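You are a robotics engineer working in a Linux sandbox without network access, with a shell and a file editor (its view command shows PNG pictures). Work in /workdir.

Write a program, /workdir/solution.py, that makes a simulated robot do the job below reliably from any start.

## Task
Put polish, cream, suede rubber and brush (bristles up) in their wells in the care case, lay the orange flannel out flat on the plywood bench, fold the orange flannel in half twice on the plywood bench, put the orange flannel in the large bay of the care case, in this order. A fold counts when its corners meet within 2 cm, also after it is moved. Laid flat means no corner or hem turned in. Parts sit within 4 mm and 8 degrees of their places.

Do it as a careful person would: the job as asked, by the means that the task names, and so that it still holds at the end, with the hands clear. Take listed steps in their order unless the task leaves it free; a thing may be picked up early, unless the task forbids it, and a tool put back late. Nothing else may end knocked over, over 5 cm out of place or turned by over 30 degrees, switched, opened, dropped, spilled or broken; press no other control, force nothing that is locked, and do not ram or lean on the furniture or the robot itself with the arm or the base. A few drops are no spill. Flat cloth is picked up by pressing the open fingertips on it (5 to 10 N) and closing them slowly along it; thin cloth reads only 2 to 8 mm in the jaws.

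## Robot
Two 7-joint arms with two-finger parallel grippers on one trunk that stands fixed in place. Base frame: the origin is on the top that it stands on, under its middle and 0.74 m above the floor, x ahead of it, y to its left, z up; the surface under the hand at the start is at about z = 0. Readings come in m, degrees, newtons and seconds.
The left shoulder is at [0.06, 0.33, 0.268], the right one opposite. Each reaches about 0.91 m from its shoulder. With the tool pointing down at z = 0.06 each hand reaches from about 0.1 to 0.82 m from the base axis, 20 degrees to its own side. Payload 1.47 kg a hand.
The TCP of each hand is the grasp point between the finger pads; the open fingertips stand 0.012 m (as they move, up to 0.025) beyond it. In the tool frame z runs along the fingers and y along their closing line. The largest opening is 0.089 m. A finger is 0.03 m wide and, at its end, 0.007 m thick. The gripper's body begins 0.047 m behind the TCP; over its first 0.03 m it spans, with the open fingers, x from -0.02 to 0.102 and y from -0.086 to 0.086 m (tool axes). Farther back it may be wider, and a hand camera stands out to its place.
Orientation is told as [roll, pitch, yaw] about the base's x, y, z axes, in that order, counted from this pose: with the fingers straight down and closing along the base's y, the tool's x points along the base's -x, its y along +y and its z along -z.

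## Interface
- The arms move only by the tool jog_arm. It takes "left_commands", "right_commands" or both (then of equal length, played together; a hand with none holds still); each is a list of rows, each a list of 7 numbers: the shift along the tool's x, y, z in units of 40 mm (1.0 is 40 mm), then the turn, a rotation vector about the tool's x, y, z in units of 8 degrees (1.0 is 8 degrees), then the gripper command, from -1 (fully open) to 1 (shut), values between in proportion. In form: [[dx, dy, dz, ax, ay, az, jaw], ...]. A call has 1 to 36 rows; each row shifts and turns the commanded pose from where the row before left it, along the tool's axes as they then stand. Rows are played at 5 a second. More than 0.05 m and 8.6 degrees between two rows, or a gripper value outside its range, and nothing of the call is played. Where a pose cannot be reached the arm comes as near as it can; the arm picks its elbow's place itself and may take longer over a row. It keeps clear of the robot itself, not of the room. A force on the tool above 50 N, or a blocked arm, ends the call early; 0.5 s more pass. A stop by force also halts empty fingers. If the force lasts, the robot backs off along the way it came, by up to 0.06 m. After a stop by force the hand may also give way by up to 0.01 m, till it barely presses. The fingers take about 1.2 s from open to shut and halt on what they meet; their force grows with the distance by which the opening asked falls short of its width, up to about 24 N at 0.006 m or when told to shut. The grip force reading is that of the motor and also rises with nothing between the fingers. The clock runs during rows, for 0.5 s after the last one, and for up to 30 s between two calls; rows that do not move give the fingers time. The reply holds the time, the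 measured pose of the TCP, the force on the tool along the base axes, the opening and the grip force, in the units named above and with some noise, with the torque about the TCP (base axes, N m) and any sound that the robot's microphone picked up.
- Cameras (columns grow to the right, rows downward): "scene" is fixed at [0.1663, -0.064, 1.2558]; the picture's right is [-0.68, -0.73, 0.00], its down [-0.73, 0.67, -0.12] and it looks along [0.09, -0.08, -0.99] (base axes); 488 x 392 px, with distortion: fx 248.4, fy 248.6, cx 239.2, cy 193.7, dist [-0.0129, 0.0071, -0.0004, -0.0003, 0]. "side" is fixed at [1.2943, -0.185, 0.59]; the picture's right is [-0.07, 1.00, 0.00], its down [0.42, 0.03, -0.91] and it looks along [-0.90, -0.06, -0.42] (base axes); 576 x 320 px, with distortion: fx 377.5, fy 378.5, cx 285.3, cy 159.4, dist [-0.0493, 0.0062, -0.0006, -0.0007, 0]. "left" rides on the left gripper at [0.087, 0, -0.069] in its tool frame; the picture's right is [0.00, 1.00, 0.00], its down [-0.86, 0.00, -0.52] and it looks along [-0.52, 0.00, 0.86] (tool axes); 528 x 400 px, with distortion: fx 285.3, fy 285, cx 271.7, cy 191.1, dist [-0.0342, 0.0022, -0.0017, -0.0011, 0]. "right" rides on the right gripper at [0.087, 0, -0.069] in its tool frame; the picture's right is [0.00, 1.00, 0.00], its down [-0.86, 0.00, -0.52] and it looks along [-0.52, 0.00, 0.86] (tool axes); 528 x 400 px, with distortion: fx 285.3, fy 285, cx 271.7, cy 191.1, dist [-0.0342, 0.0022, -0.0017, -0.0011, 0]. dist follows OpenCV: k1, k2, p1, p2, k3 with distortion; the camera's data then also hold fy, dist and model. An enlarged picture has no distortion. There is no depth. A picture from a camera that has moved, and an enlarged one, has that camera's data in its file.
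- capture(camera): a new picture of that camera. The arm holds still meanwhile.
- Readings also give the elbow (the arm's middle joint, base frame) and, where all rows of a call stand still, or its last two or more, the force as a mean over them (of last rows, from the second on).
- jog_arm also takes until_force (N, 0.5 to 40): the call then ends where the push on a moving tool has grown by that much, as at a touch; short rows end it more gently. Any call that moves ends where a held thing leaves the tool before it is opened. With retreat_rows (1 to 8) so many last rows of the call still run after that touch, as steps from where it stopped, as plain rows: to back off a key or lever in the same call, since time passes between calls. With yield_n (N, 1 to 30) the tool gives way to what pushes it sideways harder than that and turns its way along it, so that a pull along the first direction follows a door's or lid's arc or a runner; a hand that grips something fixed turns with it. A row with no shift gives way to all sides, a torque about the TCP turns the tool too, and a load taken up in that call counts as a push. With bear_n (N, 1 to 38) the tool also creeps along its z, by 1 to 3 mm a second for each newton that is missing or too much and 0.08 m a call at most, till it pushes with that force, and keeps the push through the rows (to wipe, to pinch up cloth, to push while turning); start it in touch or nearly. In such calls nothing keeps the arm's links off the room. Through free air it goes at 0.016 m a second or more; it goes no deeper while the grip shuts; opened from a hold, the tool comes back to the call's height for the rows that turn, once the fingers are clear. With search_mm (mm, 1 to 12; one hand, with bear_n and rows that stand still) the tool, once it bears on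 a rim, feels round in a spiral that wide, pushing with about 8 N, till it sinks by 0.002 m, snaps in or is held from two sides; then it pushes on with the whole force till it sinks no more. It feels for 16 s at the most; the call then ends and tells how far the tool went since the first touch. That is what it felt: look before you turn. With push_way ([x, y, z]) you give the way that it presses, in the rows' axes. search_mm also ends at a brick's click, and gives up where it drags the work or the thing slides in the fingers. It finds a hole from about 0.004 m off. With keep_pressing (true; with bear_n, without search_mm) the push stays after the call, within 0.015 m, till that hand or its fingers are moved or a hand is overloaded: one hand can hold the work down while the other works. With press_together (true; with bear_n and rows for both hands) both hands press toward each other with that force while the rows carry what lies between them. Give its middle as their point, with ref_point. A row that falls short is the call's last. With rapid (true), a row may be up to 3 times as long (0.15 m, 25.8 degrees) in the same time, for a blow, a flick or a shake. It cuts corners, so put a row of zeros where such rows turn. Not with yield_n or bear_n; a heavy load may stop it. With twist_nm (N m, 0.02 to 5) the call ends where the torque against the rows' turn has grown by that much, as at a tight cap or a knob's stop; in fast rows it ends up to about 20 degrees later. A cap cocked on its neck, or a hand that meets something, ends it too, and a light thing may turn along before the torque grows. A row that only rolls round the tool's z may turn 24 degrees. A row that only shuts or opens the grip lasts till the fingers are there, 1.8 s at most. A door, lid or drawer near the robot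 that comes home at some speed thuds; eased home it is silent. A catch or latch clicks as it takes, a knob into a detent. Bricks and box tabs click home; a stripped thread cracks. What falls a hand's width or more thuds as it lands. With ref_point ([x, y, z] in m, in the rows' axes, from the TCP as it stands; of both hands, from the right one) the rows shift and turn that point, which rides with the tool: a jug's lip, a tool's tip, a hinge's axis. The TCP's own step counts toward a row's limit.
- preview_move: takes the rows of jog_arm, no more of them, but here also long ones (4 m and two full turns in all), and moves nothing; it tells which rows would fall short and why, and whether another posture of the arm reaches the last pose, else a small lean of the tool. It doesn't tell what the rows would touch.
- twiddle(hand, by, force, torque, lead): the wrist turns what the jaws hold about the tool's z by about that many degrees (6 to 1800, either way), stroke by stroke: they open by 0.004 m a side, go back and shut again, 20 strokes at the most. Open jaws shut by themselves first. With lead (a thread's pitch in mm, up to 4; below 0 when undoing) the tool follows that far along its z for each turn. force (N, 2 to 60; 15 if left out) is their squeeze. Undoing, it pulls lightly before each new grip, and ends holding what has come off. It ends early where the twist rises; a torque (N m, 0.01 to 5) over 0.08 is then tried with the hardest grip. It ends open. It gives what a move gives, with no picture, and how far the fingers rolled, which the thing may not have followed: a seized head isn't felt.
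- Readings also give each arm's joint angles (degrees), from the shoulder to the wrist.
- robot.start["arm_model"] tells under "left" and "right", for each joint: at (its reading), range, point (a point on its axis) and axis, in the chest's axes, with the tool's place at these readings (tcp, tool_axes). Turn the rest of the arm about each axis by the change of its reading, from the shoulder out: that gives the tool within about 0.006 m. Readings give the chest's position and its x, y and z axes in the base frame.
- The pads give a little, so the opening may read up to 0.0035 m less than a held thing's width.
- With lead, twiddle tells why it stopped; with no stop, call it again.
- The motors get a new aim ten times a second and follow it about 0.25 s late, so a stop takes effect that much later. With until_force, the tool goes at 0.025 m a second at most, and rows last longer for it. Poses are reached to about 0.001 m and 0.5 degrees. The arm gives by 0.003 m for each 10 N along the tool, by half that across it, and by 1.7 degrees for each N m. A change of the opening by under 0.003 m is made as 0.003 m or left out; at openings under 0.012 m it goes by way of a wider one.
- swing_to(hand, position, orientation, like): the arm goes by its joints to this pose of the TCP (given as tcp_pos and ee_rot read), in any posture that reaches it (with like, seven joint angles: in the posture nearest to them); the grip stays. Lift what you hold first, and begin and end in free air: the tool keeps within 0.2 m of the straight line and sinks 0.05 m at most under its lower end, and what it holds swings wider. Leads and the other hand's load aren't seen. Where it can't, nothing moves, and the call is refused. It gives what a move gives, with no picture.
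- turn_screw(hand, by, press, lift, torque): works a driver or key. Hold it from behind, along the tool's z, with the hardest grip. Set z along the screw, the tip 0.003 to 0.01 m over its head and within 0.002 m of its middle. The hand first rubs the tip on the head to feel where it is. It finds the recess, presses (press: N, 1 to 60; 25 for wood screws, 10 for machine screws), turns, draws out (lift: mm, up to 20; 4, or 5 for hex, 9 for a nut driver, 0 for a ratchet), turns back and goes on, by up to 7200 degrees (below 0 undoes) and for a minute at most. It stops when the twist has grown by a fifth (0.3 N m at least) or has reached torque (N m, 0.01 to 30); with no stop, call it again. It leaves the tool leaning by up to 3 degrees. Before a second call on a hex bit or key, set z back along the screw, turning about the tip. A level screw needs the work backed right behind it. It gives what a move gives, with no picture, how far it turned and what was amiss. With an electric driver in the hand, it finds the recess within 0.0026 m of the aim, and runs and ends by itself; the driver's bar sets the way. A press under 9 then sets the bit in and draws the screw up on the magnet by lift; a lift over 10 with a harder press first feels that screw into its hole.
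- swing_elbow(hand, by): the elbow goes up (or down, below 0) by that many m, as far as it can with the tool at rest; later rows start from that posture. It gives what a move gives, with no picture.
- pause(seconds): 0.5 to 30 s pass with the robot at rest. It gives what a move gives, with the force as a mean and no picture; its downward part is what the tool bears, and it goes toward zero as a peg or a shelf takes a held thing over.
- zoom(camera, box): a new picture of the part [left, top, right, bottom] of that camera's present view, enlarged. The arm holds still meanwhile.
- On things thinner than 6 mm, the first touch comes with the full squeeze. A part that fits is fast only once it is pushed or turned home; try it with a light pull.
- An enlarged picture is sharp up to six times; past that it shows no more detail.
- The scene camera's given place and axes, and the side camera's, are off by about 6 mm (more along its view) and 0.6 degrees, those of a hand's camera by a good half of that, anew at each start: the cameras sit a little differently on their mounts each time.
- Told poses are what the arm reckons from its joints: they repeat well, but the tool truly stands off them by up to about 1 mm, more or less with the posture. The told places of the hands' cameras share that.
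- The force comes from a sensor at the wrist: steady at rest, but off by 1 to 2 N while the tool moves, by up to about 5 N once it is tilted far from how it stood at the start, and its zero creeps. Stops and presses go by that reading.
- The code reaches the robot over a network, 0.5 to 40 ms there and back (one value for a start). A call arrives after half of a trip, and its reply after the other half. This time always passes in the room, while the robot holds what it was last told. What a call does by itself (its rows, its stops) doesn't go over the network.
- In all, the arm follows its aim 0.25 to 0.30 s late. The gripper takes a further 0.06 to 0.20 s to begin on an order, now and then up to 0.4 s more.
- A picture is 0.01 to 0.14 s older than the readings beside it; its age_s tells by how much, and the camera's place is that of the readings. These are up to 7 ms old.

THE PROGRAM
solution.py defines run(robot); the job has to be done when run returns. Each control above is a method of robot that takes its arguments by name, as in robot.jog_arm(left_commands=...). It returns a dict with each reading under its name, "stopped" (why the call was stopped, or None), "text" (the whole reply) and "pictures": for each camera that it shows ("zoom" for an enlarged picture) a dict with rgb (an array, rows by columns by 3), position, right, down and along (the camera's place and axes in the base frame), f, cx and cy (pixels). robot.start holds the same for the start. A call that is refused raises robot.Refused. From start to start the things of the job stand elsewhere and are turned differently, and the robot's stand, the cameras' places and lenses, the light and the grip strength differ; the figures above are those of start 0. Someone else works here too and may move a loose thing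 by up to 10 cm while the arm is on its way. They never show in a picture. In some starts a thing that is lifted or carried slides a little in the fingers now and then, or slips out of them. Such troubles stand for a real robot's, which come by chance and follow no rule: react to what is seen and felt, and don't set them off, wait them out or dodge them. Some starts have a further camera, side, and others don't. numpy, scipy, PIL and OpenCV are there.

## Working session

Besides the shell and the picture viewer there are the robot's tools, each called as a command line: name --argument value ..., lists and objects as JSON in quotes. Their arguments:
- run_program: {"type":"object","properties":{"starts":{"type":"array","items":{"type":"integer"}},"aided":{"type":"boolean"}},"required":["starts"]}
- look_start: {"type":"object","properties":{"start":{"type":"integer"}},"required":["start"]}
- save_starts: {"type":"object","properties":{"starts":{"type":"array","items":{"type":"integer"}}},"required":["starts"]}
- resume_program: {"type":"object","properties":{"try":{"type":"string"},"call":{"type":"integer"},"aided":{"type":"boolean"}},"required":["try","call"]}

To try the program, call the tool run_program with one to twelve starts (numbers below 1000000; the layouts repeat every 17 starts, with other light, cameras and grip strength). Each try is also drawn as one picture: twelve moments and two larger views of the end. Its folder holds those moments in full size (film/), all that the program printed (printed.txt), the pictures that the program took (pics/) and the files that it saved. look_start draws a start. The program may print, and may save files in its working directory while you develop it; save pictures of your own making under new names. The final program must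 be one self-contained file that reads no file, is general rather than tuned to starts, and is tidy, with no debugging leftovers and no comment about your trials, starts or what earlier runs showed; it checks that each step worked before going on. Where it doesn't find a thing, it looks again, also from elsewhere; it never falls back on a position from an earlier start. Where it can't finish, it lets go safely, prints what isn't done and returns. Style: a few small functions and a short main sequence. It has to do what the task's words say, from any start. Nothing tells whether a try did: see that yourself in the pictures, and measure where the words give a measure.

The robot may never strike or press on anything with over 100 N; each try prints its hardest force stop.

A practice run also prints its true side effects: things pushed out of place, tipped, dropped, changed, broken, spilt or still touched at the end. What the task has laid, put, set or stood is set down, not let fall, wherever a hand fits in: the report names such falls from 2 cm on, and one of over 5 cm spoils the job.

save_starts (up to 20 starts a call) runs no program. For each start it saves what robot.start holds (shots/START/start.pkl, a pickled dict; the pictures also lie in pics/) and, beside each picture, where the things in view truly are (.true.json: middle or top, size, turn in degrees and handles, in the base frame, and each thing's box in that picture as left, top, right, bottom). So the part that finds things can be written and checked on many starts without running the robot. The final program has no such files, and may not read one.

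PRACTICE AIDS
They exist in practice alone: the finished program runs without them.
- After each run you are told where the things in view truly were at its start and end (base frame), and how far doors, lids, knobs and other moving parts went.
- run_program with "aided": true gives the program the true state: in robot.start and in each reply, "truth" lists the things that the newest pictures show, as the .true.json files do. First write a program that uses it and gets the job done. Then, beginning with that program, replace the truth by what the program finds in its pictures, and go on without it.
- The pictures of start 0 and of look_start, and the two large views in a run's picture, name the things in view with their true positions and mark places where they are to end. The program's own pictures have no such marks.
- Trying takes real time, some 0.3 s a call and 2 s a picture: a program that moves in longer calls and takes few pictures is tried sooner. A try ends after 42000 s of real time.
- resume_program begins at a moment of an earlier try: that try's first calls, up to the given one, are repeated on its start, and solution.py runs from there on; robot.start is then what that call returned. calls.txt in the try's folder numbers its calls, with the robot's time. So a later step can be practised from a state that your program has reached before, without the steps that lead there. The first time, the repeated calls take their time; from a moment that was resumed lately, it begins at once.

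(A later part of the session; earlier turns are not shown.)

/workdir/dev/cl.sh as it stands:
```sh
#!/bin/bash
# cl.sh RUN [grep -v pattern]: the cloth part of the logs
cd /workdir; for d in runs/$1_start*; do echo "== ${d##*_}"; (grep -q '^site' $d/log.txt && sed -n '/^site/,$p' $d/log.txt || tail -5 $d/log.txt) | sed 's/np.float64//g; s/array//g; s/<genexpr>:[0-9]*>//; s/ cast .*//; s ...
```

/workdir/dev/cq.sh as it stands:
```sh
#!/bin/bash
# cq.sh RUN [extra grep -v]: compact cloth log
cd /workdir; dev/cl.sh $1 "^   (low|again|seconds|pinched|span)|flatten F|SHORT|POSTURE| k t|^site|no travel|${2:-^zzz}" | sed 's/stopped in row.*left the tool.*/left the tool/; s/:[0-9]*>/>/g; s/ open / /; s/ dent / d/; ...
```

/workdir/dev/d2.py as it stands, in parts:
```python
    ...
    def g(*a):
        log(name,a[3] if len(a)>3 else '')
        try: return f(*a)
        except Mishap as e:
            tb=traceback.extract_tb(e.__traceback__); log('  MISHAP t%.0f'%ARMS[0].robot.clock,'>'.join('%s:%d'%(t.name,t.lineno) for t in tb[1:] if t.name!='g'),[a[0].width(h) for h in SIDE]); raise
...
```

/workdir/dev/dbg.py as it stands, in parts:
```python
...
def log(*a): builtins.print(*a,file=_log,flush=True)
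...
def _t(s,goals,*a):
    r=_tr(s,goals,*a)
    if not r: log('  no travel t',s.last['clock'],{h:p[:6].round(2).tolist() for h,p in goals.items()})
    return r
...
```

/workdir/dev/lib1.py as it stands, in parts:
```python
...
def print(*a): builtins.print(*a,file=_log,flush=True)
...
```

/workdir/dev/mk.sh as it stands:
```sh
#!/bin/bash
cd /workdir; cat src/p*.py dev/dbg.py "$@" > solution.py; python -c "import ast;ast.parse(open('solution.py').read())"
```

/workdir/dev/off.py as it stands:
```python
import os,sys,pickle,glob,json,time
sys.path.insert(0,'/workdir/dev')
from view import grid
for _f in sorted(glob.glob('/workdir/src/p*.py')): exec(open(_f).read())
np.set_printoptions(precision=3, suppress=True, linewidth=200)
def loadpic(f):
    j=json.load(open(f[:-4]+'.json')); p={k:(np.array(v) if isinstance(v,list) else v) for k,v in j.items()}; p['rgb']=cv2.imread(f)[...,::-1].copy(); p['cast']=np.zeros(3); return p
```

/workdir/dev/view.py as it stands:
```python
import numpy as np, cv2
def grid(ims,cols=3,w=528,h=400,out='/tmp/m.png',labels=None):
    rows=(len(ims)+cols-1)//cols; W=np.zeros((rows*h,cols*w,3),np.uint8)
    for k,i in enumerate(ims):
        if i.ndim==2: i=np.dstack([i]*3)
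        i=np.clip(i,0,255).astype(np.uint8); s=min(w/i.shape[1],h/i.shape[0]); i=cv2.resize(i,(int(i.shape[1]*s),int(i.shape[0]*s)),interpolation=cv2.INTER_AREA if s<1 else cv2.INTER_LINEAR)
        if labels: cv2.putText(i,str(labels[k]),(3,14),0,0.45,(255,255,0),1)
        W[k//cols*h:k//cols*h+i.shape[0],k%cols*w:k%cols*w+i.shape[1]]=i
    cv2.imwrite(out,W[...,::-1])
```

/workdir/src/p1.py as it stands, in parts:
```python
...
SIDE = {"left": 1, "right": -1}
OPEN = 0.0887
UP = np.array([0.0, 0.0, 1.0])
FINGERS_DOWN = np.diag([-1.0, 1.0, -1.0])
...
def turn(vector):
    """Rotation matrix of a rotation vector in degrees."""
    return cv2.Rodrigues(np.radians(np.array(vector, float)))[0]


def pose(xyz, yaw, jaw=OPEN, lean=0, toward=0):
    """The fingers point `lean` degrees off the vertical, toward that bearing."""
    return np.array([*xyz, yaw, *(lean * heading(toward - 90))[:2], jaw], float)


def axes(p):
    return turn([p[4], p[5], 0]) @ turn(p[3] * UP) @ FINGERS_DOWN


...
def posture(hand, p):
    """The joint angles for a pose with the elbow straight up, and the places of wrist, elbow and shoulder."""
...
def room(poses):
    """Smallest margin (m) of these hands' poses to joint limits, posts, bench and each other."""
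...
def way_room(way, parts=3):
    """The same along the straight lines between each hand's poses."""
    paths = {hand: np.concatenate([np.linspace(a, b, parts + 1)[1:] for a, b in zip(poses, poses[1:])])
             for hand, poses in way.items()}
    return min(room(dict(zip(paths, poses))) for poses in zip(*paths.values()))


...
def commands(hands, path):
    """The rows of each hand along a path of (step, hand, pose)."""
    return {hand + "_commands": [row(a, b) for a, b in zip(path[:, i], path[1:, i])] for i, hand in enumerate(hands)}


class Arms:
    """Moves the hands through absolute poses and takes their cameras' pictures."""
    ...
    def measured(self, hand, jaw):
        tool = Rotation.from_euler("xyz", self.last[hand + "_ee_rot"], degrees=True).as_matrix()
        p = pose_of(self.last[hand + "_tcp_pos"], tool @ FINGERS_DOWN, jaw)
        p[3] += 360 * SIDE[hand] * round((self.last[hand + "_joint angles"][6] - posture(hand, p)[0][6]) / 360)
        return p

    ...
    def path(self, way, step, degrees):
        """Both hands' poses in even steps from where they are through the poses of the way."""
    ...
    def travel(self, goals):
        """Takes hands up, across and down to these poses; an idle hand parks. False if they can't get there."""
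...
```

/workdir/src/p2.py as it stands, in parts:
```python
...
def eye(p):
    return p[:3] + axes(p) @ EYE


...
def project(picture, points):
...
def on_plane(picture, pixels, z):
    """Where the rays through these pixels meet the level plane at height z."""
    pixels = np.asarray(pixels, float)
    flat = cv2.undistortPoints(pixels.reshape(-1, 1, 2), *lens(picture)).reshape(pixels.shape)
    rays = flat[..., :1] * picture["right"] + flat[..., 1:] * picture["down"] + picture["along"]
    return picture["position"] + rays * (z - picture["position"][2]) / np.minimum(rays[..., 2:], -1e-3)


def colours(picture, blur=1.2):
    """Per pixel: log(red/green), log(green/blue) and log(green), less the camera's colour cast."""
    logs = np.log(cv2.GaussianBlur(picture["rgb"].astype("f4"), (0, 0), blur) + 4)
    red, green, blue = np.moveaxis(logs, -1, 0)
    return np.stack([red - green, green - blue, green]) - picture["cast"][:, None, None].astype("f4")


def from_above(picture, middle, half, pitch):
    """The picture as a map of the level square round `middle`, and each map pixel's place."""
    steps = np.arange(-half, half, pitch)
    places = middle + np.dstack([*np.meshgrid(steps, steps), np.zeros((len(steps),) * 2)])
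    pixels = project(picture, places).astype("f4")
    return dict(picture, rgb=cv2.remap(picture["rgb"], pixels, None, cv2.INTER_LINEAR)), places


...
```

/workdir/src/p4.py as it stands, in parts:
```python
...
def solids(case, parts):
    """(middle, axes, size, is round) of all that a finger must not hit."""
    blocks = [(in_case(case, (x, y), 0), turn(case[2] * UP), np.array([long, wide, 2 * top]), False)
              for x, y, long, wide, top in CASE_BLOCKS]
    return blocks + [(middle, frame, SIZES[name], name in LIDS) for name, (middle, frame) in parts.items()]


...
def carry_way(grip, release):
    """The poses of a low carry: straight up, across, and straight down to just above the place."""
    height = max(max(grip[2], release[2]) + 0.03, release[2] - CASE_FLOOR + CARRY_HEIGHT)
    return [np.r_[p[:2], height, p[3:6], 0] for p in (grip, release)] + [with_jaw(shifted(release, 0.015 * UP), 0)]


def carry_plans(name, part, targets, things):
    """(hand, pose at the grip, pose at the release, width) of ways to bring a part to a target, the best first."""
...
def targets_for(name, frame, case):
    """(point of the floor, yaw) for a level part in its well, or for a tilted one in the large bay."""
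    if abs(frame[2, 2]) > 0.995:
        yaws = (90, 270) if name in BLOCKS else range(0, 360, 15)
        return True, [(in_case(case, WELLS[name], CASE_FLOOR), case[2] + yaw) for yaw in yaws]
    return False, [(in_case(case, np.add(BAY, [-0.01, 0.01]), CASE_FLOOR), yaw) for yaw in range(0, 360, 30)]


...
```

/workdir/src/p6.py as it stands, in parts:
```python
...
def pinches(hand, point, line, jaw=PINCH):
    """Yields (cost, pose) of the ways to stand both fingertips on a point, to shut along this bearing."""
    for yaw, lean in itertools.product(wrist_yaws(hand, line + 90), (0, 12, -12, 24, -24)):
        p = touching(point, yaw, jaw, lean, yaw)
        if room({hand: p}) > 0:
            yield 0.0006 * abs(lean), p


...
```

```bash
cd /workdir; dev/cq.sh 045
```

```text
== start0 
#0 t269 [206,175] d63 [] 0.28 g [98,110] z [1,1,11,5] bench 
#2 t351 [296,283] d35 [] 0.90 g [254,280] z [5,3,1,2] EDGE 
#3 t407 [298,217] d14 [] 0.76 g [232,236] z [-74,-87,1,1] 
#4 t436 [299,297] d8 [0] 1.00 g [293,294] z [1,1,1,1] fold_once EDGE MISHAP t517 fold_once>lay_out>lay_out>go:1076 [0.0012,0.002] 
#5 t533 [298,248] d20 [] 0.79 g [238,247] z [3,1,19,1] EDGE 
#6 t590 [295,222] d8 [] 0.79 g [236,240] z [3,1,-73,-71] 
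#7 t617 [297,297] d6 [0] 1.00 g [295,295] z [2,1,1,3] fold_once 
#8 t684 [303,153] d12 [1] 0.50 top-low [[-13,1,4],[13,6,1]] fold_again 
#9 t704 [302,153] d12 [1] 0.51 top-low [[-9,10,8],[13,-4,1]] 
#10 t721 [301,152] d13 [1] 0.51 top-low [[-8,10,10],[13,-4,1]] faces 0.0027 [-0.1 -0.7 4.7] 
#11 t751 [153,152] d10 [2] 0.27 G 22 [[-5,9,1],[-1,-5,2],[-1,3,4],[7,-7,9]] put_in_bay 
#12 t775 [155,148] d9 [2] 0.26 G 23 [[5,-8,-4],[2,5,2],[1,-3,3],[-8,6,9]] 
#13 t792 [154,149] d9 [2] 0.27 G 24 [[4,-8,-6],[1,5,-1],[1,-3,0],[-7,6,9]] faces 0.0048 [-0.4 -0.5 2.9] 
#14 t847 [151,149] d7 [2] 0.26 G 24 [[10,6,18],[-5,4,18],[3,0,21],[-7,-9,27]] END t850 0.26 G 24 [[10,6,18],[-5,4,18],[3,0,21],[-7,-9,27]] 
== start1 END t360 0.26 g [95,114] z [13,1,1,2] 
== start10 
#0 t304 [226,179] d78 [] 0.32 g [88,106] z [1,2,1,4] bench 
#2 t412 [293,271] d38 [] 0.77 g [210,260] z [18,1,28,1] EDGE 
#3 t502 [299,237] d20 [] 0.79 g [180,207] z [1,1,2,5] no plan {'left': 10,'right': 10} MISHAP t502 flatten>spread>lay_out>lay_out>drag:1147 [0.0888,0.0396] 
#4 t504 [299,239] d21 [] 0.79 g [180,207] z [1,1,2,5] EDGE 
#5 t558 [298,237] d19 [] 0.81 g [245,251] z [-58,-70,3,4] no plan {'left': 10,'right': 10} MISHAP t558 flatten>spread>lay_out>lay_out>drag:1147 [0.0883,0.04] 
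#6 t560 [298,238] d21 [] 0.81 g [245,251] z [-58,-70,3,4] EDGE 
#7 t614 [303,202] d9 [] 0.71 g [180,194] z [1,4,-62,-73] no plan {'left': 10,'right': 10} MISHAP t614 flatten>spread>lay_out>lay_out>drag:1147 [0.0888,0.04] 
#8 t617 [302,203] d10 [] 0.71 g [180,194] z [1,4,-62,-73] EDGE 
#9 t720 [305,222] d14 [] 0.76 g [149,185] z [4,3,1,3] no plan {'left': 10,'right': 10} MISHAP t720 flatten>spread>lay_out>lay_out>drag:1147 [0.0888,0.0396] 
#10 t723 [306,222] d14 [] 0.76 g [149,185] z [4,3,1,3] EDGE 
#11 t782 [304,207] d12 [] 0.73 g [191,193] z [1,3,-58,-68] no plan {'left': 10,'right': 10} MISHAP t782 flatten>spread>lay_out>lay_out>drag:1147 [0.0888,0.0405] 
#12 t785 [302,208] d12 [] 0.73 g [191,193] z [1,3,-58,-68] flatten True 
#13 t825 [194,191] d60 [] 0.29 g [38,73] z [3,6,1,5] no plan {'left': 6} bench 
#15 t929 [291,257] d102 [] 0.62 g [50,214] z [2,1,3,3] EDGE 
#16 t1019 [296,244] d36 [] 0.77 g [216,228] z [15,10,-56,-56] no plan {'left': 10,'right': 10} MISHAP t1019 flatten>spread>lay_out>lay_out>drag:1147 [0.0797,0.0405] 
#17 t1021 [295,245] d36 [] 0.77 g [216,228] z [15,10,-56,-56] EDGE 
#18 t1076 [297,224] d36 [] 0.73 g [228,243] z [-69,-86,2,11] no plan {'left': 10,'right': 10} MISHAP t1076 flatten>spread>lay_out>lay_out>drag:1147 [0.0883,0.04] 
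#19 t1079 [298,224] d35 [] 0.73 g [228,243] z [-69,-86,2,11] EDGE 
#20 t1135 [301,241] d19 [] 0.82 g [231,241] z [1,1,-57,-72] no plan {'left': 10,'right': 10} MISHAP t1135 flatten>spread>lay_out>lay_out>drag:1147 [0.0883,0.04] 
#21 t1137 [302,241] d19 [] 0.82 g [231,241] z [1,1,-57,-72] EDGE 
#22 t1203 [314,199] d25 [] 0.67 g [116,126] z [1,1,1,3] END t1206 0.67 g [116,126] z [1,1,1,3] 
== start4 
#0 t271 [194,188] d56 [] 0.33 g [97,112] z [1,2,23,3] bench 
#2 t349 [297,291] d29 [] 0.94 g [262,282] z [5,3,1,1] EDGE 
#3 t402 [299,224] d10 [] 0.78 g [237,239] z [-72,-72,1,15] 
#4 t431 [301,300] d9 [0] 1.00 g [293,294] z [1,1,1,2] fold_once EDGE 
#5 t528 [298,238] d10 [] 0.81 g [241,246] z [-63,-59,8,6] 
#6 t556 [301,300] d9 [0] 1.00 g [292,292] z [1,1,1,4] fold_once 
#7 t619 [308,149] d8 [1] 0.50 top-low [[5,1,1],[2,-8,2]] fold_again 
#8 t641 [305,149] d10 [1] 0.51 top-low [[5,-4,1],[-5,-7,2]] 
#9 t659 [305,149] d11 [1] 0.51 top-low [[4,-4,1],[-5,-7,2]] faces 0.0023 [0.4 0.2 0.1] 
#10 t689 [154,153] d6 [2] 0.27 G 19 [[9,-2,1],[-8,-1,3],[4,-4,3],[-5,8,9]] put_in_bay 
#11 t712 [153,153] d6 [2] 0.27 G 17 [[-9,1,1],[-3,4,3],[8,2,4],[4,-7,9]] faces 0.0044 [-0.7 -0.4 3.6] 
#12 t771 [149,149] d5 [2] 0.27 G 15 [[-7,0,18],[-3,3,20],[7,3,21],[2,-6,27]] END t775 0.27 G 15 [[-7,0,18],[-3,3,20],[7,3,21],[2,-6,27]] 
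== start8 
#0 t323 [234,159] d73 [] 0.29 g [104,110] z [7,2,6,5] MISHAP t376 flatten>trail>pinch>pinch:1116 [0.0,0.0887] 
#1 t387 [207,188] d64 [] 0.32 g [113,118] z [1,1,2,6] bench 
#3 t476 [293,257] d135 [] 0.61 g [147,169] z [4,27,1,5] MISHAP t535 flatten>spread>hang_up>go:1076 [0.0025,0.0013] 
#4 t562 [287,121] d29 [] 0.33 g [19,31] z [15,20,1,1] EDGE 
#5 t634 [287,245] d77 [] 0.64 g [99,228] z [-8,26,7,1] no plan {'left': 10,'right': 10} MISHAP t634 flatten>spread>lay_out>lay_out>drag:1147 [0.0887,0.0395] 
#6 t638 [287,244] d77 [] 0.64 g [99,228] z [-8,26,7,1] EDGE 
#7 t689 [298,245] d29 [] 0.79 g [238,247] z [1,24,-45,-57] no plan {'left': 10,'right': 10} MISHAP t689 flatten>spread>lay_out>lay_out>drag:1147 [0.0887,0.04] 
#8 t692 [301,242] d27 [] 0.79 g [238,247] z [1,24,-45,-57] bench 
#10 t809 [356,167] d111 [] 0.37 g [55,160] z [7,20,5,2] flatten True 
#11 t867 [281,168] d46 [] 0.42 g [55,81] z [6,25,8,1] EDGE 
#12 t929 [295,203] d24 [] 0.63 g [73,128] z [9,25,23,1] no plan {'left': 10,'right': 10} MISHAP t929 flatten>spread>lay_out>lay_out>drag:1147 [0.0887,0.0405] 
#13 t933 [295,203] d23 [] 0.63 g [73,128] z [9,25,23,1] EDGE 
#14 t1005 [299,234] d14 [] 0.79 g [172,188] z [9,23,15,1] no plan {'left': 10,'right': 10} MISHAP t1005 flatten>spread>lay_out>lay_out>drag:1147 [0.0887,0.0405] 
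#15 t1008 [297,234] d13 [] 0.79 g [172,188] z [9,23,15,1] MISHAP t1086 flatten>spread>hang_up>stretch>stretch>go:1076 [0.0015,0.0013] 
#16 t1113 [302,100] d15 [] 0.32 g [15,44] z [1,18,14,1] EDGE 
#17 t1176 [285,223] d108 [] 0.51 g [114,147] z [1,-43,22,1] no plan {'left': 10,'right': 10} MISHAP t1176 flatten>spread>lay_out>lay_out>drag:1147 [0.0887,0.0405] 
#18 t1181 [285,223] d108 [] 0.51 g [114,147] z [1,-43,22,1] EDGE 
#19 t1256 [274,165] d82 [] 0.40 g [120,202] z [-93,1,1,-106] no plan {'left': 10,'right': 10} MISHAP t1256 flatten>spread>lay_out>lay_out>drag:1147 [0.0885,0.0405] 
#20 t1259 [271,166] d70 [] 0.40 g [120,202] z [-93,1,1,-106] bench 
#22 t1342 [274,185] d83 [] 0.44 g [55,117] z [1,1,5,1] END t1345 0.44 g [55,117] z [1,1,5,1] 
```

```bash
cd /workdir; for s in 0 4; do dev/cl.sh 045 | sed -n "/== start$s/,/fold_again/p" | sed -n '/^fold_once/,$p' | grep -E 'low|span|pinched|again|fold_once' | tr '\n' ' ' | sed 's/  */ /g; s/\.0,/,/g; s/\.0\]/]/g; s/fold_once/\n*/g' | cut -c1-700; echo; done; sed 's/np.float64//g' runs/045_start1/log.txt | grep -A30 "rubber.*0.32" | cut -c1-170 | grep -v 'no travel' | tail -14; grep -c 'no travel' runs/045_start1/log.txt; grep -h -A1 '^site' runs/045_start{8,10}/log.txt | cut -c1-70; grep -B3 -m1 "no plan" runs/045_start10/log.txt | cut -c1-200
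```

```text
* pinched {'l': 0.0015,'r': 0.002} span 0.281 low l [0.543,0.303,0.006] [-0,1] low r [0.533,0.018,0.018] [7,13] low l [0.543,0.304,0.006] [-0,0] low r [0.534,0.018,0.018] [6,13] low l [0.543,0.305,0.006] [-0,0] low r [0.535,0.019,0.018] [6,12] low l [0.543,0.304,0.005] [1,0] low r [0.536,0.019,0.018] [6,12] MISHAP t517 
*:1315>lay_out:1559>lay_out:1208>go:1076 [0.0012,0.002] pinched {'l': 0.0024,'r': 0.0024} span 0.263 
* pinched {'l': 0.0024,'r': 0.0027} span 0.269 low l [0.503,0.348,0.001] [-2,-1] low r [0.516,0.055,0.001] [-1,3] low l [0.505,0.348,0.001] [-1,-2] low r [0.512,0.055,0.001] [-2,2] #8 f t684 [303,153] dent 12 [1] open 0.50 top-low [[-13,1,4],[13,6,1]] fold_again 


* pinched {'l': 0.002,'r': 0.0023} span 0.281 low l [0.496,0.307,0.003] [0,-1] low r [0.477,0.022,0.019] None low l [0.496,0.306,0.003] [1,-2] low r [0.476,0.02,0.019] [6,9] low l [0.497,0.307,0.003] [0,-1] low r [0.479,0.021,0.019] None low l [0.496,0.309,0.003] [0,0] low r [0.487,0.025,0.018] None 
* pinched {'l': 0.0023,'r': 0.0023} span 0.269 low l [0.483,0.33,0.003] [-1,0] low r [0.482,0.039,0.001] [-2,-0] low l [0.481,0.33,0.003] [0,0] low r [0.483,0.038,0.001] [-3,-0] #7 f t619 [308,149] dent 8 [1] open 0.50 top-low [[5,1,1],[2,-8,2]] fold_again 

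measure_part t=262 ('rubber', ([0.32, -0.11, 0.029], 0, [-0.5, 0.4, 0.0, 0]))
approach t=273 left [0.18, -0.22, 0.05, 160.55, 5.69, 14.53] [240. -23.  13.] of 14
  no outline brush 1
still_there t=273 False
measure_part t=291 ('brush', ([0.151, -0.214, 0.027], 11, [-1.7, -0.7, 0.8, 10]))
approach t=304 left [0.18, -0.22, 0.05, -19.26, 5.83, 14.18] [ 60. -23.  13.] of 14
pick t=309 (True, 0.0344)
  SHORT t 311.4 left [  0.3984  -0.2459   0.1013  60.     -22.5167  13.       0.    ] [ -0.2211   0.0227  -0.0031 -79.2403  27.835    1.349    0.    ] [75.4, 33.2, -2.3, 
  release at [ 0.1771 -0.2235  0.0501] [-0.2 -0.8 -0.4] 0.034
  SHORT t 332.7 left [  0.1869  -0.2276   0.135  -19.2934   5.6674  14.1209   0.04  ] [-0.0001  0.0002 -0.0133 -0.1133  0.1201 -0.0436  0.    ] [71.6, 33.0, 1.5, 88.3, 11
measure_part t=344 ('brush', ([0.148, -0.214, 0.026], 9, [-0.9, -0.1, 1.0, 9]))
36
site [ 0.392 -0.057 -0.463] edge err out/along [-2.2  3.7] cast {'left
#0 f t323 [234, 159] dent 73 [] open 0.29 g [104, 110] z [7, 2, 6, 5]
--
site [ 0.393 -0.061 -0.086] edge err out/along [-0.6  5.9] cast {'left
#0 f t304 [226, 179] dent 78 [] open 0.32 g [88, 106] z [1, 2, 1, 4]
   span 0.257
   EDGE
#3 f t502 [299, 237] dent 20 [] open 0.79 g [180, 207] z [1, 1, 2, 5]
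   no plan {'left': 10, 'right': 10}
```

```bash
cd /workdir; cat > /tmp/t2.py <<'E'
exec(open('/workdir/dev/off.py').read())
ims=[]
for f,half in (('045_start0/top_08f',0.17),('045_start4/top_07f',0.17),('045_start0/top_11f',0.125),('045_start4/top_10f',0.125),('045_start0/top_14f',0.125),('045_start4/top_12f',0.125)):
    p,t,m=pickle.load(open('/workdir/runs/%s.pkl'%f,'rb')); C=np.array(t['own_corners']); print(f,(C*1e3).round().astype(int).tolist())
    c=np.r_[t['centre'][:2],m[2]]; plan,pl=from_above(p,c,half,half/230); im=plan['rgb'].copy()
    for k in on_plane(p,project(p,C),m[2]): cv2.circle(im,tuple(((k-pl[0,0])[:2]/(half/230)).round().astype(int).tolist()),2,(0,255,255),1)
    ims.append(im)
grid(ims,3,460,460)
E
python /tmp/t2.py
```

```text
045_start0/top_08f [[514, 353, 1], [505, 61, 1], [518, 67, 2], [501, 354, 5]]
045_start4/top_07f [[483, 329, 2], [485, 31, 3], [483, 39, 1], [478, 328, 1]]
045_start0/top_11f [[411, 158, 9], [391, 160, 1], [404, 153, 2], [398, 159, 4]]
045_start4/top_10f [[348, 154, 3], [358, 161, 3], [361, 166, 1], [344, 163, 9]]
045_start0/top_14f [[365, -165, 27], [381, -149, 18], [366, -152, 18], [374, -155, 21]]
045_start4/top_12f [[320, -150, 21], [320, -160, 20], [323, -164, 18], [329, -155, 27]]
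```

View /tmp/m.png

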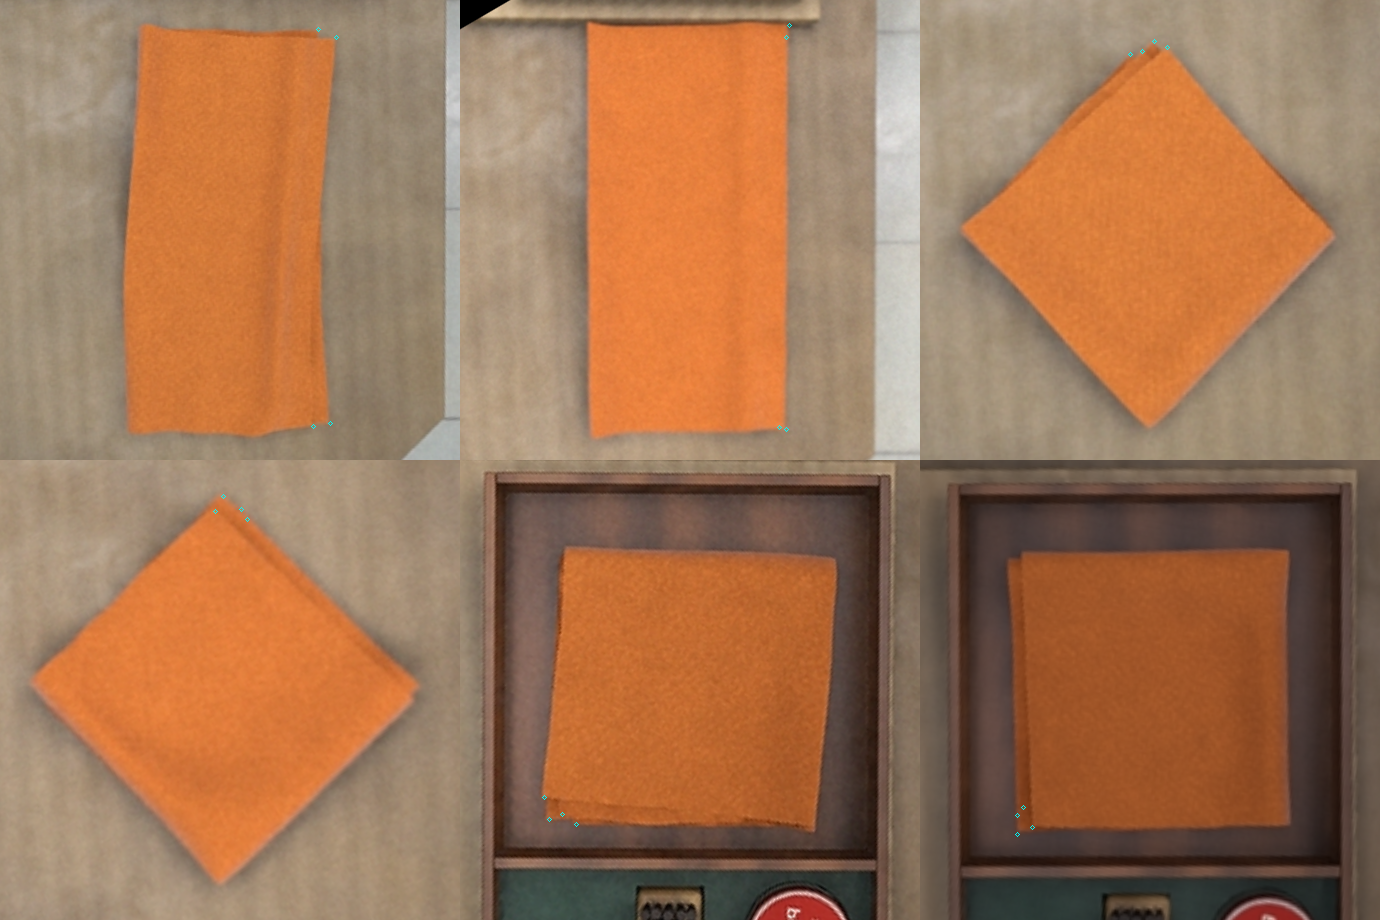

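```bash
cd /workdir; grep 'no travel' runs/045_start1/log.txt | sed 's/  no travel t//' | awk 'NR%3==0' | cut -c1-90; tail -12 runs/045_start1/calls.txt | tr '\n' ';'; cat > /tmp/t3.py <<'E'
exec(open('/workdir/dev/off.py').read())
case=np.array([0.392,-0.11,0]); things=solids(case,{})
for roll in (0,-20,20):
  frame=turn(159*UP)@turn([roll,0,0])@turn([0,0,0]); part=(np.array([0.149,-0.214,0.025+abs(roll)*0.0003]),frame)
  pl=carry_plans('brush',part,targets_for('brush',np.eye(3),case)[1],things)
  print(roll,[(h[0],g[3:6].round().astype(int).tolist(),round(1e3*room({h:g}))) for h,g,r,w in pl if way_room({h:[g,*carry_way(g,r),r]})>0][:9])
for x in (0.25,0.27):
  for line in (0,90): print(x,line,[(p[3:6].round().astype(int).tolist(),round(1e3*room({'left':p}))) for c,p in pinches('left',np.array([x,0.325,0]),line,0.01)])
for s,cx,cy in ((0,.442,-.16),(4,.392,-.16),(8,.392,-.16),(10,.392,-.16)):
  out=[]
  for f in sorted(glob.glob('/workdir/runs/045_start%d/top_*f.pkl'%s))[:9]:
    p,t,m=pickle.load(open(f,'rb')); o=[]
    for y in (0.0+cy+.19,cy+0.505):
      plan,pl=from_above(p,np.array([cx+0.155,y,0]),0.02,0.0005); rg,gb,l=colours(plan); w=((rg+gb)[30:50].mean(0)); o.append(((w>(w[:10].mean()+w[-10:].mean())/2).sum()-40)*0.5 if 0.2<w[:10].mean()<0.75 and w[-10:].mean()<0.2 else None)
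    out.append(o)
  print(s,str(out).replace('np.float64',''))
E
python /tmp/t3.py
```

```text
 107.0 {'left': [0.23, -0.35, 0.12, 76.36, -13.61, 3.3]}
 267.7 {'left': [0.17, -0.22, 0.11, 160.55, 5.69, 14.53]}
 267.7 {'left': [0.15, -0.21, 0.11, 160.5, 1.69, 3.22]}
 283.9 {'left': [0.18, -0.21, 0.15, 0.0, 0.0, 5.0]}
 298.4 {'left': [0.15, -0.21, 0.11, -19.35, 1.87, 2.86]}
 298.4 {'left': [0.18, -0.22, 0.12, 160.65, 1.87, 2.86]}
 343.9 {'left': [0.18, -0.2, 0.15, 60.0, -4.33, 2.5]}
 352.4 {'left': [0.18, -0.23, 0.12, -21.91, 2.76, 3.83]}
 352.4 {'left': [0.15, -0.22, 0.11, 158.09, 2.76, 3.83]}
 357.2 {'left': [0.19, -0.23, 0.12, 158.21, 7.22, 14.97]}
 357.2 {'left': [0.12, -0.21, 0.11, -21.91, 2.76, 3.83]}
 357.2 {'left': [0.14, -0.21, 0.11, 158.21, 7.22, 14.97]}
261 339.5 s zoom;262 340.3 s jog_arm;263 343.9 s swing_to;264 348.4 s swing_to;265 348.4 s zoom;266 352.4 s swing_to;267 355.6 s swing_to;268 355.7 s preview_move;269 356.4 s jog_arm;270 356.4 s preview_move;271 357.2 s jog_arm;272 360.3 s swing_to;0 [('l', [159, 0, 0], 33), ('l', [159, 0, 0], 19), ('l', [-21, 0, 0], 33), ('l', [-21, 0, 0], 19), ('l', [159, 5, 13], 23), ('l', [-21, 5, 13], 23), ('l', [159, 5, 13], 38), ('l', [-21, 5, 13], 38), ('l', [159, 9, 24], 28)]
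-20 []
20 [('l', [159, -19, 7], 16), ('l', [-21, -19, 7], 16), ('l', [159, -19, 7], 6), ('l', [-21, -19, 7], 6), ('l', [157, -13, 20], 26), ('l', [157, -13, 20], 41), ('l', [154, -8, 31], 45), ('l', [154, -8, 31], 35), ('l', [-23, -13, 20], 13)]
0.25 0 []
0.25 90 [([180, 0, 12], 1), ([180, 0, 24], 24)]
0.27 0 [([90, 24, 0], 4), ([90, -24, 0], 3), ([270, -24, 0], 3), ([270, 24, 0], 4)]
0.27 90 [([180, 0, 12], 9), ([180, 0, 24], 32)]
0 [[(0.5), (-0.5)], [(3.0), (1.5)], [(3.5), (2.5)], [(3.0), (0.5)], [(3.0), (1.5)], [(3.0), (3.5)], [(3.0), (1.5)], [(3.5), (2.0)], [None, None]]
4 [[(2.0), None], [(3.0), (1.5)], [(3.5), None], [(3.0), (1.0)], [None, (2.0)], [(3.5), (2.0)], [(3.0), (1.5)], [None, None], [None, None]]
8 [[(1.5), (1.0)], [(1.5), (-1.0)], [(4.0), (3.0)], [(0.0), (-0.5)], [None, (2.5)], [None, (2.0)], [(3.5), (2.5)], [(3.5), (2.0)], [(3.5), (2.0)]]
10 [[(4.5), (3.0)], [(5.5), (4.5)], [(5.5), (5.5)], [(6.0), (5.5)], [(5.5), None], [(5.0), None], [(5.5), None], [(6.0), None], [(5.5), None]]
```

```bash
cd /workdir; cat > dev/q1.py <<'E'
def run(robot):
    arms=Arms(robot); log({h:arms.at[h].round(2) for h in SIDE}); arms.travel({})
    def sw(h,p,like=True):
        ang=Rotation.from_matrix(axes(p)@FINGERS_DOWN).as_euler('xyz',degrees=True)
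        try:
            arms.last=arms.robot.swing_to(hand=h,position=p[:3].tolist(),orientation=ang.tolist(),**({'like':posture(h,p)[0].tolist()} if like else {})); arms.at[h]=arms.measured(h,OPEN)
            log(h,p[:6].round(2).tolist(),'ok',np.round(arms.last[h+'_joint angles']).tolist(),arms.last[h+'_elbow'],'model',posture(h,p)[0].round().tolist(),round(1e3*room({h:p}))); return True
        except robot.Refused as e: log(h,p[:6].round(2).tolist(),'REFUSED',str(e)[:150],round(1e3*room({h:p}))); return False
    def pv(h,p):
        t=arms.robot.preview_move(**commands([h],np.array(arms.path({h:p},1,50)))); log('   preview',p[:6].round(2).tolist(),str(t if isinstance(t,str) else t['text'])[:260])
    for yaw in (159,-21):
        for z in (0.135,0.1): sw('left',pose([0.15,-0.214,z],yaw))
        if sw('left',pose([0.27,-0.2,0.135],yaw)):
            pv('left',pose([0.15,-0.214,0.1],yaw)); pv('left',pose([0.15,-0.214,0.04],yaw)); pv('left',pose([0.15,-0.214,0.04],yaw,OPEN,20,230))
    arms.travel({})
    for yaw in (-21,-201):
        for lean in (0,20,35):
            if sw('right',pose([0.3,-0.15,0.135],yaw,OPEN,lean,240)): pv('right',pose([0.15,-0.214,0.04],yaw,OPEN,lean,240))
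E
dev/mk.sh dev/q1.py
```

```text
(no output)
```

resume_program --try "045_start1" --call 3 --aided true

```text
start 1: the program ran to its end; ended at 31 s after 26 calls; force stops 0; side effects: none; picture: runs/046_start1/film.png
truly, at the start (base frame, m): red polish tin middle [0.222, -0.365, 0.025], turned 90.0 degrees; blue cream jar middle [0.134, -0.107, 0.021], turned 119.0 degrees; shoe brush middle [0.153, -0.213, 0.026], turned 161.0 degrees; grey suede rubber middle [0.153, 0.005, 0.012], turned 36.0 degrees; orange flannel middle [0.257, 0.154, 0.018], its own corners [[0.348, 0.184, 0.013], [0.241, 0.222, 0.001], [0.165, 0.089, 0.001], [0.339, 0.09, 0.002]], 26% lying open; plywood bench top [0.152, -0.26, 0.0], turned 90.0 degrees; large bay of the care case top [0.392, -0.282, 0.017], turned 90.0 degrees; wooden care case middle [0.392, -0.21, 0.027], turned 90.0 degrees; care kit board middle [0.337, -0.21, 0.006], turned 90.0 degrees
truly, at the end (base frame, m): red polish tin middle [0.222, -0.365, 0.025], turned 90.0 degrees; blue cream jar middle [0.134, -0.107, 0.021], turned 119.0 degrees; shoe brush middle [0.153, -0.213, 0.026], turned 161.0 degrees; grey suede rubber middle [0.153, 0.005, 0.012], turned 36.0 degrees; orange flannel middle [0.257, 0.154, 0.018], its own corners [[0.348, 0.184, 0.013], [0.241, 0.222, 0.001], [0.165, 0.089, 0.001], [0.339, 0.09, 0.002]], 26% lying open; plywood bench top [0.152, -0.26, 0.0], turned 90.0 degrees; large bay of the care case top [0.392, -0.282, 0.017], turned 90.0 degrees; care kit board middle [0.337, -0.21, 0.006], turned 90.0 degrees; wooden care case middle [0.392, -0.21, 0.027], turned 90.0 degrees; near heel margin middle [0.166, 0.623, 0.186], turned to 77.1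 degrees (shut 0.0, open 80.0); near waist margin middle [0.17, 0.676, 0.186], turned to 75.9 degrees (shut 0.0, open 80.0); far heel margin middle [0.108, 0.623, 0.186], turned to 74.5 degrees (shut 0.0, open 80.0); near ball margin middle [0.176, 0.729, 0.187], turned to 77.9 degrees (shut 0.0, open 80.0); far waist margin middle [0.104, 0.676, 0.186], turned to 74.1 degrees (shut 0.0, open 80.0); folded navy t-shirt middle [0.081, -0.117, -0.204], turned 91.0 degrees; far ball margin middle [0.1, 0.729, 0.186], turned to 76.6 degrees (shut 0.0, open 80.0)
truly, parts that move: near heel margin turns from 0 (shut) to 80 (open) degrees: 77.1 at the start, 77.1 to 77.1 on the way, 77.1 at the end; near waist margin turns from 0 (shut) to 80 (open) degrees: 75.9 at the start, 75.9 to 75.9 on the way, 75.9 at the end; far heel margin turns from 0 (shut) to 80 (open) degrees: 74.5 at the start, 74.5 to 74.5 on the way, 74.5 at the end; near ball margin turns from 0 (shut) to 80 (open) degrees: 77.9 at the start, 77.9 to 77.9 on the way, 77.9 at the end; far waist margin turns from 0 (shut) to 80 (open) degrees: 74.1 at the start, 74.1 to 74.1 on the way, 74.1 at the end; far ball margin turns from 0 (shut) to 80 (open) degrees: 76.6 at the start, 76.6 to 76.6 on the way, 76.6 at the end
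```

```bash
cd /workdir; sed 's/np.float64//g; s/\.0,/,/g; s/, /,/g' runs/046*/log.txt | cut -c1-330
```

```text
{'left': array([  0.3 , -0.08,  0.24,-19.9 , -2.79, -7.71,  0.09]),'right': array([   0.27,  -0.69,   0.2 ,-220.2 ,  -0.06,  -0.08,   0.09])}
left [0.15,-0.21,0.14,159,0,-0.0] REFUSED it found no way there; nothing moved 19
left [0.15,-0.21,0.1,159,0,-0.0] REFUSED it found no way there; nothing moved 19
left [0.27,-0.2,0.14,159,0,-0.0] ok [68,24,-0,101,0,55,47.0] [0.1219,0.174,0.5141] model [68,24,0,100,0,55,47.0] 87
   preview [0.15,-0.21,0.1,159,0,-0.0] left hand would fall short: row 1 (row 1: the arm would meet the other arm; short by 0.058 m and 0.0 degrees; no clear posture reaches the last pose from here; it does with the tool turned by [-14,-6,0.0] degrees about the base axes)
   preview [0.15,-0.21,0.04,159,0,-0.0] left hand would fall short: row 1 (row 1: the arm would meet the other arm; short by 0.062 m and 0.0 degrees; no clear posture reaches the last pose from here; it does with the tool turned by [-14,-6,0.0] degrees about the base axes)
   preview [0.15,-0.21,0.04,159,-15.32,12.86] every row is in reach
left [0.15,-0.21,0.14,-21,0,-0.0] REFUSED it found no way there; nothing moved 19
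left [0.15,-0.21,0.1,-21,0,-0.0] REFUSED it found no way there; nothing moved 19
left [0.27,-0.2,0.14,-21,0,-0.0] ok [64,24,5,100,-2,55,-131.0] [0.129,0.1759,0.513] model [68,24,0,100,0,55,-133.0] 71
   preview [0.15,-0.21,0.1,-21,0,-0.0] left hand would fall short: row 1 (row 1: the arm would meet the other arm; short by 0.047 m and 0.0 degrees; no clear posture reaches the last pose from here; it does with the tool turned by [-14,5,0.0] degrees about the base axes)
   preview [0.15,-0.21,0.04,-21,0,-0.0] left hand would fall short: row 1 (row 1: the arm would meet the other arm; short by 0.05 m and 0.0 degrees; no clear posture reaches the last pose from here; it does with the tool turned by [-14,5,0.0] degrees about the base axes)
   preview [0.15,-0.21,0.04,-21,-15.32,12.86] every row is in reach
right [0.3,-0.15,0.14,-21,-0,0.0] ok [37,-26,-0,158,-0,48,-122.0] [-0.0059,-0.38,0.554] model [37,-26,0,158,-0,48,-122.0] 24
   preview [0.15,-0.21,0.04,-21,-0,0.0] right hand would fall short: row 1 (row 1: joint 2,4 at its end (1 is at the shoulder); short by 0.026 m and 0.0 degrees; no clear posture reaches the last pose from here; it does with the tool turned by [-14,5,0.0] degrees about the base axes)
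right [0.3,-0.15,0.14,-21,-17.32,10.0] ok [37,-10,4,142,-6,67,-115.0] [0.059,-0.325,0.5659] model [41,-10,0,142,-7,67,-114.0] 56
   preview [0.15,-0.21,0.04,-21,-17.32,10.0] every row is in reach
right [0.3,-0.15,0.14,-21,-30.31,17.5] ok [38,3,6,130,-10,81,-110.0] [0.1101,-0.284,0.558] model [44,3,0,130,-9,81,-111.0] 82
   preview [0.15,-0.21,0.04,-21,-30.31,17.5] every row is in reach
right [0.3,-0.15,0.14,-201,-0,0.0] ok [35,-26,2,158,1,48,57.0] [-0.0079,-0.376,0.5538] model [37,-26,0,158,-0,48,58.0] 24
   preview [0.15,-0.21,0.04,-201,-0,0.0] right hand would fall short: row 1 (row 1: joint 4 at its end (1 is at the shoulder); short by 0.031 m and 0.0 degrees; no clear posture reaches the last pose from here; it does with the tool turned by [-14,-6,0.0] degrees about the base axes)
right [0.3,-0.15,0.14,-201,-17.32,10.0] ok [39,-10,2,142,-6,67,66.0] [0.061,-0.3271,0.5659] model [41,-10,0,142,-7,67,66.0] 56
   preview [0.15,-0.21,0.04,-201,-17.32,10.0] every row is in reach
right [0.3,-0.15,0.14,-201,-30.31,17.5] ok [40,3,4,130,-10,81,70.0] [0.1089,-0.2842,0.5582] model [44,3,0,130,-9,81,69.0] 82
   preview [0.15,-0.21,0.04,-201,-30.31,17.5] every row is in reach
```

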